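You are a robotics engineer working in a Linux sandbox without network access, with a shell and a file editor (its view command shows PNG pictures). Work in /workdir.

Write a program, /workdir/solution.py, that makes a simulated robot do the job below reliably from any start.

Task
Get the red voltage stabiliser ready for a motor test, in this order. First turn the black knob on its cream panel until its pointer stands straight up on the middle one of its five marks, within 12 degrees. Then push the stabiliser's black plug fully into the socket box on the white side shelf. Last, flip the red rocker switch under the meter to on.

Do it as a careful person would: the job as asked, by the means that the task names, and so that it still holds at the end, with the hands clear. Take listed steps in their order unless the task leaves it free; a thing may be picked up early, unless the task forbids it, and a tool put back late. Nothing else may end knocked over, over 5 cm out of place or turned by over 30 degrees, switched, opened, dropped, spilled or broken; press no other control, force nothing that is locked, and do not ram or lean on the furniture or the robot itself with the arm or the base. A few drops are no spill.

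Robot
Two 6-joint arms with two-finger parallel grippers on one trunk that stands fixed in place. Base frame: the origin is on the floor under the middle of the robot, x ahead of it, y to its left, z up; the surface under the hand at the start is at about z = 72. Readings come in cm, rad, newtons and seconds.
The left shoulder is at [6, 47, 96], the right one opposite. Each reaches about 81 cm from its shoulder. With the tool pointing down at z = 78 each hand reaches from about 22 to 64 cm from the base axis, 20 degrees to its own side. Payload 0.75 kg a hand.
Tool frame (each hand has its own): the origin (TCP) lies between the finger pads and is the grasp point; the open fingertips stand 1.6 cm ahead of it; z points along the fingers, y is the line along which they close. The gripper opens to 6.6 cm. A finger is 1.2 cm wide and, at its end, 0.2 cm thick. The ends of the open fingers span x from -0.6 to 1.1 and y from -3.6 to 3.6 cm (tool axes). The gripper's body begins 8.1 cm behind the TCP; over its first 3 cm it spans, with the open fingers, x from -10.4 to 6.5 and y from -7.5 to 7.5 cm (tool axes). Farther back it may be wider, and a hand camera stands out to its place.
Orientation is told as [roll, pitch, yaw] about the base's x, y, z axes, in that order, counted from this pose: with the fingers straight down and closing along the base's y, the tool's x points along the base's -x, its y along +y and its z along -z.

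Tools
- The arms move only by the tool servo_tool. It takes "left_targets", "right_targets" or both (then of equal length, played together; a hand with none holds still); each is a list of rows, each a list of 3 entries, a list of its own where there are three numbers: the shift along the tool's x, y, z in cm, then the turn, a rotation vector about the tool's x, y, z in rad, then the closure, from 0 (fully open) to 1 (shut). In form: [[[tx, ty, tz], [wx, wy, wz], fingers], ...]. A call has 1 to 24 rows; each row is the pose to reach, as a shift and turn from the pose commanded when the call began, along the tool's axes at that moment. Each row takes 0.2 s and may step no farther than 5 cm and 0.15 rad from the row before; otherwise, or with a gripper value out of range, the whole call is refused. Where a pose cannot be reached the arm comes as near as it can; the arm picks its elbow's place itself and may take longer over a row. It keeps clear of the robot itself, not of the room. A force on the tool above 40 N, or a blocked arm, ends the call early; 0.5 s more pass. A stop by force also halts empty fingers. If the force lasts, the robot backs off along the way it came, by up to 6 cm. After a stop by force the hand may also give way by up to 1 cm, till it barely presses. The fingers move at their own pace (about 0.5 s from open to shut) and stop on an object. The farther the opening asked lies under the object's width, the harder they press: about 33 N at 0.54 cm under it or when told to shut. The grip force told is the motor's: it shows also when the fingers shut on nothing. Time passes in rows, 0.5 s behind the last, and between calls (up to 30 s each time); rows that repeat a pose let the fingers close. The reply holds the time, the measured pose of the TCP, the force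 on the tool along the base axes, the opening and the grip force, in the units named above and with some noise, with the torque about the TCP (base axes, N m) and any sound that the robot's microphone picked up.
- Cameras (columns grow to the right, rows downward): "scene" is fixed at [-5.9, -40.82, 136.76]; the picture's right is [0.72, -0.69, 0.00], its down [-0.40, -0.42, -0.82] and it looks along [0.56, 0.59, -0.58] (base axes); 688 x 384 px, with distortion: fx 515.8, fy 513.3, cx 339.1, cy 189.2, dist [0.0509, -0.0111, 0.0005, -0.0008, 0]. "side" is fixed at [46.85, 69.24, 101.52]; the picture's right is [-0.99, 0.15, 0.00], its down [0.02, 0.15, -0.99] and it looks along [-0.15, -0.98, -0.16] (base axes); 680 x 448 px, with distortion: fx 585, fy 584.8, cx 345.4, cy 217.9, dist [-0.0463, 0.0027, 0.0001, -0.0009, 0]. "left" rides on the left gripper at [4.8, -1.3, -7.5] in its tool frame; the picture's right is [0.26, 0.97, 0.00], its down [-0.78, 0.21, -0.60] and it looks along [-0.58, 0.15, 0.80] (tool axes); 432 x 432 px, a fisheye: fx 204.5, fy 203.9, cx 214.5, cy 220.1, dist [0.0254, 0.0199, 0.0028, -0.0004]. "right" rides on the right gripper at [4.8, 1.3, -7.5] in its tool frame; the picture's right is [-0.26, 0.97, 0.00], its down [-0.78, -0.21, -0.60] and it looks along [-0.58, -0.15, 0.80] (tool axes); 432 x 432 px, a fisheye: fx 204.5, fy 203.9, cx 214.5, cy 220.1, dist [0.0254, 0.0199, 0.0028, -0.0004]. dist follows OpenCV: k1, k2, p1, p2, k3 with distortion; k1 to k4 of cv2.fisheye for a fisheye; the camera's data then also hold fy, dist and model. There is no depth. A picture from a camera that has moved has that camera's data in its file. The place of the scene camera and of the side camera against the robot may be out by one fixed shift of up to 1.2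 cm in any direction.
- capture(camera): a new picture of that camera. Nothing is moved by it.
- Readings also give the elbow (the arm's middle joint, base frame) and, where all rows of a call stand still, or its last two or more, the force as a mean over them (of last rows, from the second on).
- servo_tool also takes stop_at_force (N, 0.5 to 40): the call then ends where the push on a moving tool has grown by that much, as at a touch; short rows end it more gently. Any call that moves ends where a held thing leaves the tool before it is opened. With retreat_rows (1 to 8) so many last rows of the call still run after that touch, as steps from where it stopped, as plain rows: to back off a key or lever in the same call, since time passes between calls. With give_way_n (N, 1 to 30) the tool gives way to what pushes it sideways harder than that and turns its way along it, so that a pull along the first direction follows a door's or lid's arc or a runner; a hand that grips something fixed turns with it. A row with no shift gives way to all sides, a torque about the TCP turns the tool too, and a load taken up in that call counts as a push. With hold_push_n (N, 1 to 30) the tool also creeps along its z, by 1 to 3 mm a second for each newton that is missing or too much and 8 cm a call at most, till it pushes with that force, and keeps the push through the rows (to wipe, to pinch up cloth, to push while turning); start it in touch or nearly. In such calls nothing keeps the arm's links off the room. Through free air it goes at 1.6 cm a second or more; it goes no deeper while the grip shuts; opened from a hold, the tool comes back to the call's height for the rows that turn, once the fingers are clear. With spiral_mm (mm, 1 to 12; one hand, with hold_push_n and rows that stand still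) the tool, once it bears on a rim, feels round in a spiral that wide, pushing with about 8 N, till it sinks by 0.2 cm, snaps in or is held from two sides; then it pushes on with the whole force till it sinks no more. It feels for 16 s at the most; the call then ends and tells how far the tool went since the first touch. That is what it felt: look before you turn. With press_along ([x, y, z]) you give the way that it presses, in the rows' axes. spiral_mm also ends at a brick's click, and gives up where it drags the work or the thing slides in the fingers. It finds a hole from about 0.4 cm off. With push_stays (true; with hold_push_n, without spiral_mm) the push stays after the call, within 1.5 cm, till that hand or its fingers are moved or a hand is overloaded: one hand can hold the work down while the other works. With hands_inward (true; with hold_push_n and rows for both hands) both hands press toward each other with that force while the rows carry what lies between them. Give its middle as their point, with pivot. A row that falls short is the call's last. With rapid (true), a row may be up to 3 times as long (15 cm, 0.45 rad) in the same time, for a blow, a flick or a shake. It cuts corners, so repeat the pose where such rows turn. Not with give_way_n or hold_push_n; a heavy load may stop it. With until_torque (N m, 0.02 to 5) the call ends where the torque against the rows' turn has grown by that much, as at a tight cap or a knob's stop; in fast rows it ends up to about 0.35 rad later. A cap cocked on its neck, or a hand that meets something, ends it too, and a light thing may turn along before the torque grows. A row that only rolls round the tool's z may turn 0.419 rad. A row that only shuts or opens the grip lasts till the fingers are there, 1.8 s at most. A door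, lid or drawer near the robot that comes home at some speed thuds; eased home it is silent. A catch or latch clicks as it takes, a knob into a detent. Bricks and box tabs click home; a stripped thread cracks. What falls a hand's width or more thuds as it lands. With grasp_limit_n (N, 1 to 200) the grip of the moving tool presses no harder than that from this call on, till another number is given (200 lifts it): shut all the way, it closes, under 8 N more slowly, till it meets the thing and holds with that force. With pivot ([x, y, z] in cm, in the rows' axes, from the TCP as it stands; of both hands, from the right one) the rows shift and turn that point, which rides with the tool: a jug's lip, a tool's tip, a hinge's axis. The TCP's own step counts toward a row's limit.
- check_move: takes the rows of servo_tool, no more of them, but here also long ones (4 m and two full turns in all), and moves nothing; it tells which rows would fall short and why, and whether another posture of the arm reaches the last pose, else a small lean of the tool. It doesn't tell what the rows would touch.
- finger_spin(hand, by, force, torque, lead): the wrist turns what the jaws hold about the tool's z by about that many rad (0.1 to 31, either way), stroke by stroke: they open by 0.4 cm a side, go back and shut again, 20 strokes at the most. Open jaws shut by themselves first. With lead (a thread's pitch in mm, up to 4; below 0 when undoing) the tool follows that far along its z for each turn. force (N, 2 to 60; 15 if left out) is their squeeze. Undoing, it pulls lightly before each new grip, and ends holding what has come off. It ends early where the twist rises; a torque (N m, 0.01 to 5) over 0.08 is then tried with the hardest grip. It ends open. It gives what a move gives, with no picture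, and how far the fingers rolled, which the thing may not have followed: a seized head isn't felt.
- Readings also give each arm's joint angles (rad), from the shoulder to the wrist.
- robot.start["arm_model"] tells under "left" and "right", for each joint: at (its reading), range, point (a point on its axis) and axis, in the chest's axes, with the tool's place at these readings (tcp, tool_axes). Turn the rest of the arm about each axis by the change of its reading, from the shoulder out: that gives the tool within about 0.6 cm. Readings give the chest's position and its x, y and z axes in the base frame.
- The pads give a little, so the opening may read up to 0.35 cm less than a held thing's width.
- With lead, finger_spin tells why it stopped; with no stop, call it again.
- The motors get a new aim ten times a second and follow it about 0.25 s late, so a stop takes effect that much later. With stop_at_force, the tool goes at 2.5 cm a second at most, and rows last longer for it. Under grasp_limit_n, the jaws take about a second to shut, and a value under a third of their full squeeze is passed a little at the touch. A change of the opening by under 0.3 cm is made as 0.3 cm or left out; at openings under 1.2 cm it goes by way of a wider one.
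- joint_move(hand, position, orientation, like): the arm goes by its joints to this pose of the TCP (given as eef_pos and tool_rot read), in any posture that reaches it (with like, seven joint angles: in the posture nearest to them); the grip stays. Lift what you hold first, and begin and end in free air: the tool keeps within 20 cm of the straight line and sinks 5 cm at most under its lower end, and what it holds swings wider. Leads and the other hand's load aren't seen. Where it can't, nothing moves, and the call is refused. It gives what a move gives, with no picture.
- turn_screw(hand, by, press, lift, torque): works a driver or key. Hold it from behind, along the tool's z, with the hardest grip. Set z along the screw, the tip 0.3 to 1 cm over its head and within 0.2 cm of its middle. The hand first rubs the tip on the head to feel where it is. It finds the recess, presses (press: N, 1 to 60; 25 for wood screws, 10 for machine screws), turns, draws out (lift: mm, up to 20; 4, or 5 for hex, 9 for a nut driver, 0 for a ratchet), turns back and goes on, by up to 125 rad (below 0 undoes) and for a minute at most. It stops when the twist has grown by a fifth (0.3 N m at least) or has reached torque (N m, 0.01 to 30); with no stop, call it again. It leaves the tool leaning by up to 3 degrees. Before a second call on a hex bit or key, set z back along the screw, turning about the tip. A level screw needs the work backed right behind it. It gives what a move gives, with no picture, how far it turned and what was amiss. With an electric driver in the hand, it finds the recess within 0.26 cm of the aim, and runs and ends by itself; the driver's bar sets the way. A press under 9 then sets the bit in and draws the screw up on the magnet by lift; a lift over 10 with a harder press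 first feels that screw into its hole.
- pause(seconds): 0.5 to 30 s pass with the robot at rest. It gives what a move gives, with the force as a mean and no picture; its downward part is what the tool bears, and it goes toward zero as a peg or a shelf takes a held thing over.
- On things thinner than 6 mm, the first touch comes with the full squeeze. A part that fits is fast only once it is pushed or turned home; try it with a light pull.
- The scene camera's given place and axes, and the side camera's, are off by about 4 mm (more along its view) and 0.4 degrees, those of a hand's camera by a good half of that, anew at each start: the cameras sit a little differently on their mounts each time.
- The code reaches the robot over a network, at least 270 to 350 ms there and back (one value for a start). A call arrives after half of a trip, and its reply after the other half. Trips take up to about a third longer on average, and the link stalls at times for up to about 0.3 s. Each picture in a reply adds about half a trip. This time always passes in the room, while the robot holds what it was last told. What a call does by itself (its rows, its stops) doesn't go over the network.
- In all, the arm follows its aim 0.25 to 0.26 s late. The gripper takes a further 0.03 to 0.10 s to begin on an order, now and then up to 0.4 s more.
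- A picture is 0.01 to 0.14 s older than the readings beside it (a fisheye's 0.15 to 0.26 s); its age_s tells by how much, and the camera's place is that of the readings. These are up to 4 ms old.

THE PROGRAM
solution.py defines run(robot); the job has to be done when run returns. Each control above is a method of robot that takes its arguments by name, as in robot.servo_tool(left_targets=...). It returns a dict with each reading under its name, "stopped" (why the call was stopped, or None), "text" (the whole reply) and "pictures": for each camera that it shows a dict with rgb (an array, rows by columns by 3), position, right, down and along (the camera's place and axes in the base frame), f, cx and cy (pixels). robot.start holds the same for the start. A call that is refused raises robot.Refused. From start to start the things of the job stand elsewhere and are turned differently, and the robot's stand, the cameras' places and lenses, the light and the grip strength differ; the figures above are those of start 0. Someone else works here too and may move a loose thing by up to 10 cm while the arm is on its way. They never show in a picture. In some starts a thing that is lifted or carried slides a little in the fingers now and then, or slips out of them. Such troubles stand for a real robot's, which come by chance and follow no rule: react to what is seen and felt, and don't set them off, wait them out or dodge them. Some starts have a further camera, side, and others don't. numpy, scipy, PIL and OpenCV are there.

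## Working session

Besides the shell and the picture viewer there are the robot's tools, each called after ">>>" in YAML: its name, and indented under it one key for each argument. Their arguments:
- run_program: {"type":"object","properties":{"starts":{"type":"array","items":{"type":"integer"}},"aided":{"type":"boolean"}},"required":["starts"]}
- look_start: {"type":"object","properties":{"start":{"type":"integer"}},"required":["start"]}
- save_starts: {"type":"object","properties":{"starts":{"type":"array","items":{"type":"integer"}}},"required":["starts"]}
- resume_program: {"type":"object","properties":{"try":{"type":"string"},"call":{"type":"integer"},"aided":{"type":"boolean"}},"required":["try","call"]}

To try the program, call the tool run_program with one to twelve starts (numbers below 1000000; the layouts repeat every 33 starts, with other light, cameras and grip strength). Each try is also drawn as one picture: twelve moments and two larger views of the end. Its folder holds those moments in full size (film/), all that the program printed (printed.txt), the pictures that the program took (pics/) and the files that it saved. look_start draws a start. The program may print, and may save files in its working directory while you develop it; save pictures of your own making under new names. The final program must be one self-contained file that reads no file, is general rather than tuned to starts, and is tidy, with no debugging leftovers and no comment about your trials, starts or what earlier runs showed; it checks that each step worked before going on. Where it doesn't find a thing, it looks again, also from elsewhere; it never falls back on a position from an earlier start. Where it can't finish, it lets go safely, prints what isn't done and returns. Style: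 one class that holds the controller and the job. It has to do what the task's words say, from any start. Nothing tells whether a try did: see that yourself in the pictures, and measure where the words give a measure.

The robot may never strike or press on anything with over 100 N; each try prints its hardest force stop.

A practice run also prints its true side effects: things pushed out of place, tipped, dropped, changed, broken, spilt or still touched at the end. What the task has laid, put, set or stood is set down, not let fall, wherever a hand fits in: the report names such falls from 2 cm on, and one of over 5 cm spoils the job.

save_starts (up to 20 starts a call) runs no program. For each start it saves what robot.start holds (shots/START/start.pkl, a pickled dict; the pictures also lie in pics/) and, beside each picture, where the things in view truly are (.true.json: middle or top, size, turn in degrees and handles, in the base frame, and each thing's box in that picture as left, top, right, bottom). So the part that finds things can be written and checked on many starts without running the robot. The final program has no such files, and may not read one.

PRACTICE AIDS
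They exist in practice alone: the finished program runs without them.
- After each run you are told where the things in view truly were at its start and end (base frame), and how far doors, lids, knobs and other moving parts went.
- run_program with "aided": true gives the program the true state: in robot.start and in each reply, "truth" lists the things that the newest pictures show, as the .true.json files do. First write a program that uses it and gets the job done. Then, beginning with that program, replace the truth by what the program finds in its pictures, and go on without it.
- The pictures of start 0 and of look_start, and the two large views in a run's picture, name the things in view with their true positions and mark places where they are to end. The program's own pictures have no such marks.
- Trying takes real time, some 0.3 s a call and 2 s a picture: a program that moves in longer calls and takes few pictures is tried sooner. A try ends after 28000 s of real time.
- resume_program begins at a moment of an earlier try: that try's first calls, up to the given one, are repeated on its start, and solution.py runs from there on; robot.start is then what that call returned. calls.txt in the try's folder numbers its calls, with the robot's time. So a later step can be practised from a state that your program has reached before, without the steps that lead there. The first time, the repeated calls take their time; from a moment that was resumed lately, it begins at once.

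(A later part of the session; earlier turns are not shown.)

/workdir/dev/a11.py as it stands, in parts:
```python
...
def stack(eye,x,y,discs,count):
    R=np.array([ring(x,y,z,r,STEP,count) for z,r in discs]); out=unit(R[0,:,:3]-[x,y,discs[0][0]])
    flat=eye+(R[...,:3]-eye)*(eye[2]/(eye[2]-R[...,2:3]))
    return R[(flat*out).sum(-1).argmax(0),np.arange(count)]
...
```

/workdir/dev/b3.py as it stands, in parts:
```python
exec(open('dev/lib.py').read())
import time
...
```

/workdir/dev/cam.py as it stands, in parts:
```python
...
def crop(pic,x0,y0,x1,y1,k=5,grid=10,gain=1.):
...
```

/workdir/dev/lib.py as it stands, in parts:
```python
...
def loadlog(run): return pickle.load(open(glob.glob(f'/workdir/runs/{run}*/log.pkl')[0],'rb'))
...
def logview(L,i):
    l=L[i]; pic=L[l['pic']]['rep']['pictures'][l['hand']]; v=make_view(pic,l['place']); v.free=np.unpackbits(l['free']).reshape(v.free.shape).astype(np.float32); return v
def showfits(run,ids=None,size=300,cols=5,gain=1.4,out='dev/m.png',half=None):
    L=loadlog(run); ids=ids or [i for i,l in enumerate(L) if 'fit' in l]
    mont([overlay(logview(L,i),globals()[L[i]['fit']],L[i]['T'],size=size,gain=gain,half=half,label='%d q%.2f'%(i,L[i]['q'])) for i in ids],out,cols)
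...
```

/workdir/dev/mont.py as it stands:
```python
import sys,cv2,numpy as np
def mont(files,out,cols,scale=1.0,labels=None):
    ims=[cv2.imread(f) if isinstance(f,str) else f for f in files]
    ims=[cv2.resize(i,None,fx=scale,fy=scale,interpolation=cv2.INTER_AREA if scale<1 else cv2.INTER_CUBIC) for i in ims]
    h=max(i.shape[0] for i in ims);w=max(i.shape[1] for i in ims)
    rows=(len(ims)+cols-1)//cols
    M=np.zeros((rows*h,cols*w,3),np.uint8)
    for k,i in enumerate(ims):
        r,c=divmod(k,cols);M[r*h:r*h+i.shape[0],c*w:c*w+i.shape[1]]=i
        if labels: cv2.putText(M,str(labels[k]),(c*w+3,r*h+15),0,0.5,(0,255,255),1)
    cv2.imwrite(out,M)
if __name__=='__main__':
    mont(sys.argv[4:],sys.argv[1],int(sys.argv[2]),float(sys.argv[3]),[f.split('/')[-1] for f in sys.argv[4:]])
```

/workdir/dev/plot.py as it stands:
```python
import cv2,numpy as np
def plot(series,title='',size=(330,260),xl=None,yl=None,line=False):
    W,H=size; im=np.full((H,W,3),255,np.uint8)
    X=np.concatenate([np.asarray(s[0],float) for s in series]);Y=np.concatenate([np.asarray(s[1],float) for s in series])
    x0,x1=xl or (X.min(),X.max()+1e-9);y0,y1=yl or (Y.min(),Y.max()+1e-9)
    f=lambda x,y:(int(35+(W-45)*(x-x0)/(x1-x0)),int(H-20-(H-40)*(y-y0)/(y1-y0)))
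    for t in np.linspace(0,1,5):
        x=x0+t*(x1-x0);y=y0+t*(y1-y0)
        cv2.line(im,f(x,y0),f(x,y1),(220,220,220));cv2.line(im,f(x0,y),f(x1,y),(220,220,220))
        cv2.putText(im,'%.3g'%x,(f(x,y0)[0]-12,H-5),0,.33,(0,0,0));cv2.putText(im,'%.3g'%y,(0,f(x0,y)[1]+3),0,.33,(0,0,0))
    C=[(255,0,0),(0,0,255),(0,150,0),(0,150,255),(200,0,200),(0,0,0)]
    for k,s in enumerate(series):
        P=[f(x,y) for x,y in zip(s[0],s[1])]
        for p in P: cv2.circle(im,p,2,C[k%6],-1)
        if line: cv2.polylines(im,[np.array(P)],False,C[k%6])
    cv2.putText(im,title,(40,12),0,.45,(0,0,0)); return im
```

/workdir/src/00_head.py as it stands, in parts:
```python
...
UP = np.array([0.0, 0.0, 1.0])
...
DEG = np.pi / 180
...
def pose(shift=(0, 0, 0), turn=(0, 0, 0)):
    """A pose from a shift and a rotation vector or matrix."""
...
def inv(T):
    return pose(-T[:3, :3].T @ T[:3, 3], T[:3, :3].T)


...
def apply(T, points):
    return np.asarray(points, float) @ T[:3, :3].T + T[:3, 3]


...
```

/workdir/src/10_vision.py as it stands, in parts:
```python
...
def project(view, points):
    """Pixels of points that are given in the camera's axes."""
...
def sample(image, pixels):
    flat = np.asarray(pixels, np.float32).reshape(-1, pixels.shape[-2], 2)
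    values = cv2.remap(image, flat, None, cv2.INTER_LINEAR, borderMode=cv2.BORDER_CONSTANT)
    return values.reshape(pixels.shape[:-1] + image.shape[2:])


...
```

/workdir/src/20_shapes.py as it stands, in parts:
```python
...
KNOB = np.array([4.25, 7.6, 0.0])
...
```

>>> run_program:
  starts: [1,17]
  aided: true

```text
start 1: the program ran to its end; ended at 76 s after 27 calls; force stops 0; side effects: none; picture: runs/007_start1/film.png
truly, at the start (base frame, cm): boost knob middle [40.5, -16.1, 79.6], turned to 0.0 degrees (shut 0.0, open 160.0); stabiliser plug middle [40.8, -5.9, 74.0], turned -155.0 degrees; socket middle [53.7, 9.9, 72.5], turned 45.0 degrees; stabiliser switch middle [48.4, -7.6, 75.6], turned to -12.0 degrees (shut -12.0, open 12.0); voltage stabiliser middle [55.1, -22.8, 80.6], turned 50.0 degrees; purple slot pick middle [40.9, -26.6, 73.0], turned 140.0 degrees; bearing cup middle [38.4, -34.5, 72.8], turned 45.0 degrees; wooden tool handle middle [44.7, -32.6, 73.3], turned 146.0 degrees; stabiliser cord middle [54.0, 0.1, 71.3]; insulation film square middle [21.7, -35.9, 72.0], its own corners [[23.1, -36.8, 72.0], [22.7, -34.5, 72.0], [20.3, -34.9, 72.0], [20.7, -37.2, 72.0]], 100% lying open; insulation film square middle [23.8, -39.1, 72.0], its own corners [[24.0, -40.8, 72.0], [25.5, -39.0, 72.0], [23.7, -37.5, 72.0], [22.2, -39.2, 72.0]], 100% lying open; insulation film square middle [19.2, -38.4, 72.0], its own corners [[20.2, -39.7, 72.0], [20.5, -37.4, 72.0], [18.1, -37.1, 72.0], [17.8, -39.4, 72.0]], 100% lying open; insulation film square middle [21.3, -41.7, 72.0], its own corners [[20.9, -43.3, 72.0], [22.9, -42.1, 72.0], [21.6, -40.0, 72.0], [19.7, -41.2, 72.0]], 100% lying open; insulation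 film square middle [16.6, -40.9, 72.0], its own corners [[17.2, -42.5, 72.0], [18.2, -40.4, 72.0], [16.0, -39.4, 72.0], [15.0, -41.5, 72.0]], 100% lying open
truly, at the end (base frame, cm): boost knob middle [40.5, -16.1, 79.6], turned to 97.9 degrees (shut 0.0, open 160.0); stabiliser plug middle [40.8, -5.9, 74.0], turned -155.0 degrees; socket middle [53.7, 9.9, 72.5], turned 45.0 degrees; stabiliser switch middle [48.4, -7.6, 75.6], turned to -12.0 degrees (shut -12.0, open 12.0); insulation film square middle [23.8, -39.1, 72.0], its own corners [[24.0, -40.8, 72.0], [25.5, -39.0, 72.0], [23.7, -37.5, 72.0], [22.2, -39.2, 72.0]], 100% lying open; insulation film square middle [21.7, -35.9, 72.0], its own corners [[23.1, -36.8, 72.0], [22.7, -34.5, 72.0], [20.3, -34.9, 72.0], [20.7, -37.2, 72.0]], 100% lying open; insulation film square middle [21.3, -41.7, 72.0], its own corners [[20.9, -43.3, 72.0], [22.9, -42.1, 72.0], [21.6, -40.0, 72.0], [19.7, -41.2, 72.0]], 100% lying open; insulation film square middle [19.2, -38.4, 72.0], its own corners [[20.2, -39.7, 72.0], [20.5, -37.4, 72.0], [18.1, -37.1, 72.0], [17.8, -39.4, 72.0]], 100% lying open; insulation film square middle [18.7, -44.2, 72.0], its own corners [[17.9, -45.7, 72.0], [20.2, -45.1, 72.0], [19.5, -42.7, 72.0], [17.3, -43.3, 72.0]], 100% lying open; bearing cup middle [38.4, -34.5, 72.8], turned 45.0 degrees; insulation film square middle [16.6, -40.9, 72.0], its own corners [[17.2, -42.5, 72.0], [18.2, -40.4, 72.0], [16.0, -39.4, 72.0], [15.0, -41.5, 72.0]], 100% lying open; ball bearing middle [14.1, -45.7, 72.5], turned 45.0 degrees; small motor rotor middle [41.4, -47.9, 74.0], turned 107.0 degrees; wooden tool handle middle [44.7, -32.6, 73.3], turned 146.0 degrees; purple slot pick middle [40.9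, -26.6, 73.0], turned 140.0 degrees; gas lighter middle [50.2, -42.7, 72.6], turned 7.0 degrees
truly, parts that move: boost knob turns from 0 (shut) to 160 (open) degrees: 0 at the start, 0 to 97.9 on the way, 97.9 at the end; stabiliser switch turns from -12 (shut) to 12 (open) degrees: -12 at the start, -12 to -12 on the way, -12 at the end; voltmeter needle turns from 0 (shut) to 90 (open) degrees: -0 at the start, -0 to -0 on the way, -0 at the end
[ 42.73 -12.4   72.  ] [53.68  9.67 74.4 ]
> study_panel right call 2
   fit#5 panel q=0.83 moved [-0.87  0.89 -2.26] [ 2.8 -0.5 -0.4]
   fit#8 panel q=0.77 moved [ 0.16  0.01 -0.03] [ 0.4 -0.4  0.4]
> turn_knob right 0.7 call 6
   fit#11 panel q=0.70 moved [ 0.16 -0.07  0.04] [ 1.  -0.4  0.3]
   fit#19 panel q=0.74 moved [ 0.19 -0.    0.02] [-0.3 -0.9  0.7]
> turn_knob right 0.7 call 15
   fit#22 panel q=0.72 moved [-0.01 -0.04 -0.04] [ 0.7 -0.1 -0.1]
   fit#30 panel q=0.81 moved [ 0.1  -0.01 -0.07] [-0.2 -0.2  0.2]
   fit#33 panel q=0.74 moved [ 0.08  0.05 -0.02] [ 0.5 -0.4  0.1]
offsets [0. 0. 0. 0. 0. 0.] [-0.  -0.2 -0.6  2.8 -0.3  0.1]

start 17: the program ran to its end; ended at 76 s after 27 calls; force stops 0; side effects: none; picture: runs/007_start17/film.png
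truly, at the start (base frame, cm): boost knob middle [40.1, 12.3, 79.6], turned to 0.0 degrees (shut 0.0, open 160.0); stabiliser plug middle [28.6, 25.6, 74.0], turned 75.0 degrees; socket middle [31.0, 40.0, 72.5], turned 90.0 degrees; stabiliser switch middle [39.5, 23.9, 75.6], turned to -12.0 degrees (shut -12.0, open 12.0); insulation film square middle [40.7, -15.0, 72.0], its own corners [[42.3, -14.7, 72.0], [40.4, -13.4, 72.0], [39.1, -15.3, 72.0], [41.0, -16.6, 72.0]], 100% lying open; purple slot pick middle [47.7, 5.1, 73.0], turned -175.0 degrees; bearing cup middle [51.5, -2.2, 72.8], turned 90.0 degrees; insulation film square middle [40.7, -18.6, 72.0], its own corners [[42.4, -18.8, 72.0], [40.9, -17.0, 72.0], [39.0, -18.4, 72.0], [40.5, -20.2, 72.0]], 100% lying open; insulation film square middle [44.5, -15.8, 72.0], its own corners [[45.8, -16.9, 72.0], [45.6, -14.6, 72.0], [43.2, -14.7, 72.0], [43.4, -17.0, 72.0]], 100% lying open; wooden tool handle middle [54.7, 3.6, 73.3], turned -169.0 degrees; insulation film square middle [44.5, -19.4, 72.0], its own corners [[45.4, -20.8, 72.0], [45.9, -18.5, 72.0], [43.6, -18.0, 72.0], [43.1, -20.2, 72.0]], 100% lying open; voltage stabiliser middle [55.1, 17.8, 80.6], turned 95.0 degrees; insulation film square middle [40.7, -22.2, 72.0], its own corners [[42.2, -22.8, 72.0], [41.4, -20.7, 72.0], [39.2, -21.6, 72.0], [40.0, -23.7, 72.0]], 100% lying open; insulation film square middle [44.5, -23.0, 72.0], its own corners [[45.0, -24.6, 72.0], [46.1, -22.6, 72.0], [44.0, -21.4, 72.0], [42.9, -23.4, 72.0]], 100% lying open; steel pin middle [58.0, -4.3, 72.1], turned 90.0 degrees; stabiliser cord middle [42.9, 32.4, 71.8]
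truly, at the end (base frame, cm): boost knob middle [40.1, 12.3, 79.6], turned to 80.0 degrees (shut 0.0, open 160.0); stabiliser plug middle [28.6, 25.6, 74.0], turned 75.0 degrees; socket middle [31.0, 40.0, 72.5], turned 90.0 degrees; stabiliser switch middle [39.5, 23.9, 75.6], turned to -12.0 degrees (shut -12.0, open 12.0); shallow liner tin middle [43.5, -44.0, 73.1], turned 90.0 degrees; ball bearing middle [43.5, -31.5, 72.5], turned 90.0 degrees; ball bearing middle [42.3, -27.3, 72.5], turned 90.0 degrees; stabiliser cord middle [42.9, 32.4, 71.8]; insulation film square middle [40.7, -22.2, 72.0], its own corners [[42.2, -22.8, 72.0], [41.4, -20.7, 72.0], [39.2, -21.6, 72.0], [40.0, -23.7, 72.0]], 100% lying open; insulation film square middle [44.5, -23.0, 72.0], its own corners [[45.0, -24.6, 72.0], [46.1, -22.6, 72.0], [44.0, -21.4, 72.0], [42.9, -23.4, 72.0]], 100% lying open; insulation film square middle [40.7, -18.6, 72.0], its own corners [[42.4, -18.8, 72.0], [40.9, -17.0, 72.0], [39.0, -18.4, 72.0], [40.5, -20.2, 72.0]], 100% lying open; wiping rag middle [43.4, -57.7, 72.3], its own corners [[49.5, -64.1, 72.3], [48.4, -51.2, 72.3], [37.6, -51.5, 72.4], [38.7, -64.4, 72.3]], 100% lying open; insulation film square middle [44.5, -19.4, 72.0], its own corners [[45.4, -20.8, 72.0], [45.9, -18.5, 72.0], [43.6, -18.0, 72.0], [43.1, -20.2, 72.0]], 100% lying open; insulation film square middle [40.7, -15.0, 72.0], its own corners [[42.3, -14.7, 72.0], [40.4, -13.4, 72.0], [39.1, -15.3, 72.0], [41.0, -16.6, 72.0]], 100% lying open; voltage stabiliser middle [55.1, 17.8, 80.6], turned 95.0 degrees; fan rotor middle [52.6, -50.5, 74.3], turned -180.0 degrees
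truly, parts that move: boost knob turns from 0 (shut) to 160 (open) degrees: 0 at the start, 0 to 80 on the way, 80 at the end; stabiliser switch turns from -12 (shut) to 12 (open) degrees: -12 at the start, -12 to -12 on the way, -12 at the end; lighter button slides from 0 (shut) to 4 (open) mm: -0 at the start, -0 to -0 on the way, -0 at the end; voltmeter needle turns from 0 (shut) to 90 (open) degrees: -0 at the start, -0 to -0 on the way, -0 at the end
[38.11 16.3  72.  ] [32.05 39.18 73.89]
> study_panel left call 2
   fit#5 panel q=0.82 moved [ 0.19  0.99 -3.9 ] [ 1.9 -0.3 -2. ]
   fit#8 panel q=0.76 moved [-0.01 -0.07  0.23] [-0.2 -1.  -0. ]
> turn_knob left 0.7 call 6
   fit#11 panel q=0.71 moved [ 0.07 -0.01  0.11] [ 0.4 -1.1  0.2]
   fit#19 panel q=0.77 moved [-0.08  0.    0.05] [ 0.2 -0.8  0.2]
> turn_knob left 0.7 call 15
   fit#22 panel q=0.70 moved [0.03 0.01 0.07] [ 0.1 -0.4 -0.1]
   fit#30 panel q=0.76 moved [-0.02  0.03  0.03] [-0.1 -0.5  0.2]
   fit#33 panel q=0.72 moved [0.12 0.09 0.1 ] [ 0.7 -0.3 -0.1]
offsets [ 0.  -0.  -0.3 -2.3 -1.4 -0. ] [ 0. -0.  0.  0.  0. -0.]
```

```bash
cd /workdir && cat runs/007_start1/calls.txt | cut -c1-150 | head -30; python - <<'EOF'
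exec(open('dev/lib.py').read())
I=[]
for run in ('007_start1/','007_start17'):
    L=loadlog(run)
    for i,l in enumerate(L):
        if 'call' in l and 'clock' in l['rep'] and run[-1]=='/':
            r=l['rep']; print(i,r['right_opening'],r['right_contact_force'],r['right_ft_torque'],[t['now'] for t in r.get('truth') or [] if t['name']=='boost knob'],[x for x in r['text'].split('\n') if 'ound' in x or 'click' in x])
        if 'fit' in l:
            v=logview(L,i); k=[t['now'] for t in L[l['pic']]['rep']['truth'] if t['name']=='boost knob']
            uv=project(v,apply(inv(v.place)@l['T'],KNOB+(0,0,1))); im=crop(v.pic,int(uv[0])-70,int(uv[1])-70,int(uv[0])+70,int(uv[1])+70,2,0,1.8); cv2.putText(im,'%d %s'%(i,k),(3,14),0,.5,(0,255,255)); I.append(im)
mont([I[k] for k in (1,2,3,4,5,6,8,9,10,13)],'dev/m.png',5)
EOF
```

```text
1 8.1 s servo_tool
2 11.2 s servo_tool
3 16.1 s servo_tool
4 16.5 s capture
5 20.2 s servo_tool
6 20.7 s capture
7 24.8 s servo_tool
8 25.2 s capture
9 28.9 s servo_tool
10 30.9 s servo_tool
11 33.0 s servo_tool
12 37.5 s servo_tool
13 39.4 s servo_tool
14 41.9 s servo_tool
15 42.2 s capture
16 47.6 s servo_tool
17 48.0 s capture
18 51.9 s servo_tool
19 53.6 s servo_tool
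20 55.5 s servo_tool
21 60.0 s servo_tool
22 61.9 s servo_tool
23 64.4 s servo_tool
24 64.8 s capture
25 68.7 s servo_tool
26 69.0 s capture
27 76.0 s servo_toolTraceback (most recent call last):
  File "<stdin>", line 4, in <module>
  File "<string>", line 11, in loadlog
IndexError: list index out of range
```

View /workdir/dev/m.png

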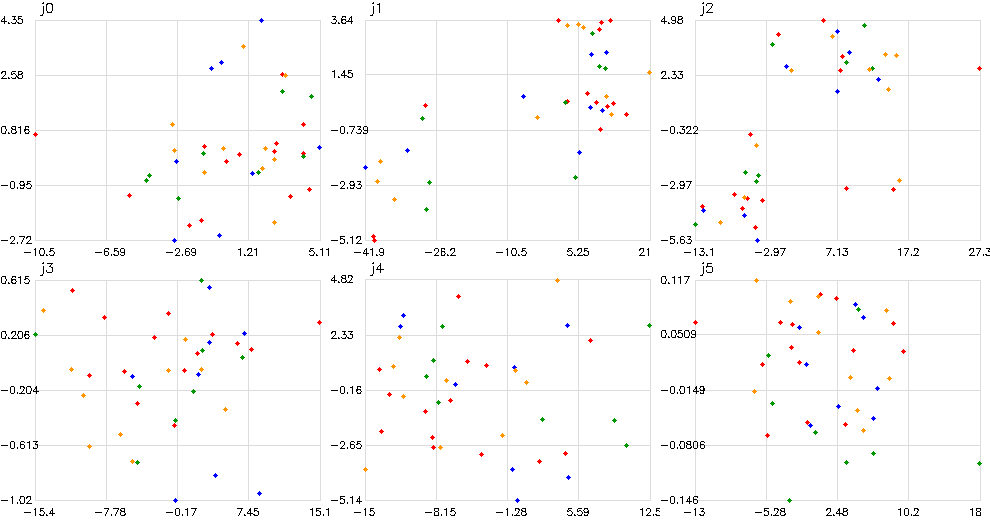

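```bash
cd /workdir && sed -i "s#def loadlog(run): .*#def loadlog(run): return pickle.load(open((glob.glob(f'/workdir/runs/{run}/log.pkl') or glob.glob(f'/workdir/runs/{run}*/log.pkl'))[0],'rb'))#" dev/lib.py && python - <<'EOF'
exec(open('dev/lib.py').read())
I=[]
for run in ('007_start1','007_start17'):
    L=loadlog(run)
    for i,l in enumerate(L):
        if 'call' in l and 'clock' in l['rep'] and run[-2]=='t' and 9<i<31:
            r=l['rep']; print(i,r['right_opening'],r['right_contact_force'],r['right_ft_torque'],[t['now'] for t in r.get('truth') or [] if t['name']=='boost knob'],[x for x in r['text'].split('\n') if 'ound' in x or 'click' in x])
        if 'fit' in l:
            v=logview(L,i); k=[t['now'] for t in L[l['pic']]['rep']['truth'] if t['name']=='boost knob']
            uv=project(v,apply(inv(v.place)@l['T'],KNOB+(0,0,1))); im=crop(v.pic,int(uv[0])-70,int(uv[1])-70,int(uv[0])+70,int(uv[1])+70,2,0,1.8); cv2.putText(im,'%d %s'%(i,k),(3,14),0,.5,(0,255,255)); I.append(im)
mont([I[k] for k in (1,2,3,4,5,6,8,9,10,13)],'dev/m.png',5)
EOF
```

```text
12 6.59 [-0.4, 3.8, 3.5] [-0.21, 0.1, -0.26] [0.0] []
13 6.59 [0.2, 3.5, 4.0] [-0.24, 0.07, -0.28] [0.0] []
14 2.94 [-3.5, -5.7, 5.4] [0.01, -0.02, 0.3] [12.4] []
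15 2.89 [4.6, 13.4, -9.1] [-0.12, -0.08, -0.27] [56.8] ['heard: click']
16 6.59 [4.5, 7.3, -7.5] [0.24, 0.18, 0.19] [56.8] []
17 6.59 [0.7, -2.1, -8.2] [0.2, 0.14, 0.28] [56.8] []
20 6.59 [6.2, 19.4, -7.1] [-0.24, 0.09, -0.3] [56.8] []
23 6.59 [7.8, 17.4, -8.1] [-0.23, 0.09, -0.27] [56.8] []
24 6.59 [3.6, 10.3, -3.2] [-0.21, 0.11, -0.26] [56.8] []
25 2.92 [5.7, 15.5, 0.1] [-0.23, -0.03, -0.35] [57.8] []
26 2.92 [8.7, 14.1, -10.7] [-0.17, -0.07, -0.43] [97.9] ['heard: click']
27 6.59 [5.5, 11.0, -9.4] [0.04, 0.11, -0.05] [97.9] []
28 6.59 [1.6, -3.4, -7.5] [0.23, 0.08, 0.3] [97.9] []
```

View /workdir/dev/m.png

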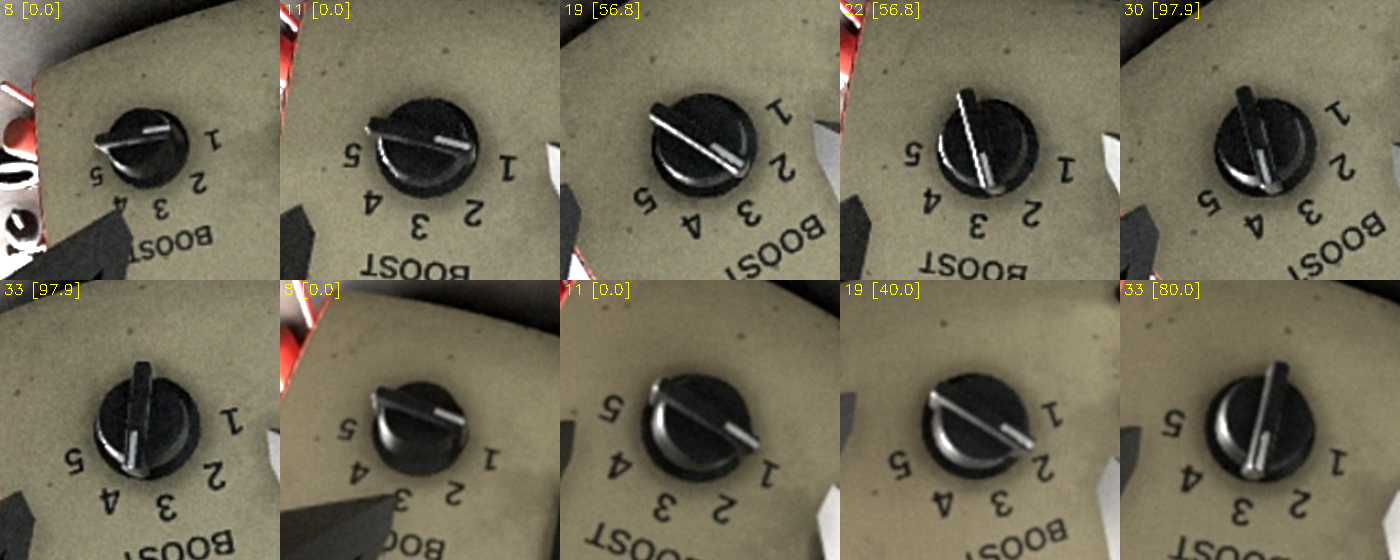

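```bash
cd /workdir && cat > dev/a18.py <<'EOF'
exec(open('dev/lib.py').read())
I=[];D=[]
for run in ('007_start1','007_start17'):
    L=loadlog(run)
    for i,l in enumerate(L):
        if 'fit' in l:
            v=logview(L,i); k=[t['now'] for t in L[l['pic']]['rep']['truth'] if t['name']=='boost knob'][0]; D.append((v,l['T'],k))
def rectify(v,T,k,h):
    X,Y=np.meshgrid(np.arange(-1.2,1.2,.02),np.arange(2.4,-2.4,-.02)); P=np.stack([X,Y,X*0+h],-1)
    return sample(v.rgb,project(v,apply(inv(v.place)@T@pose(KNOB,-UP*(k-80)*DEG),P)))
for h in (1.9,2.1,2.3,2.5):
    m=np.mean([rectify(*d,h) for d in D],0); I.append(np.clip(m*2.5,0,255).astype(np.uint8)[...,::-1])
I+=[np.clip(rectify(*d,2.2)*2,0,255).astype(np.uint8)[...,::-1] for d in D]
mont(I,'dev/m.png',9)
EOF
python dev/a18.py
```

```text
(no output)
```

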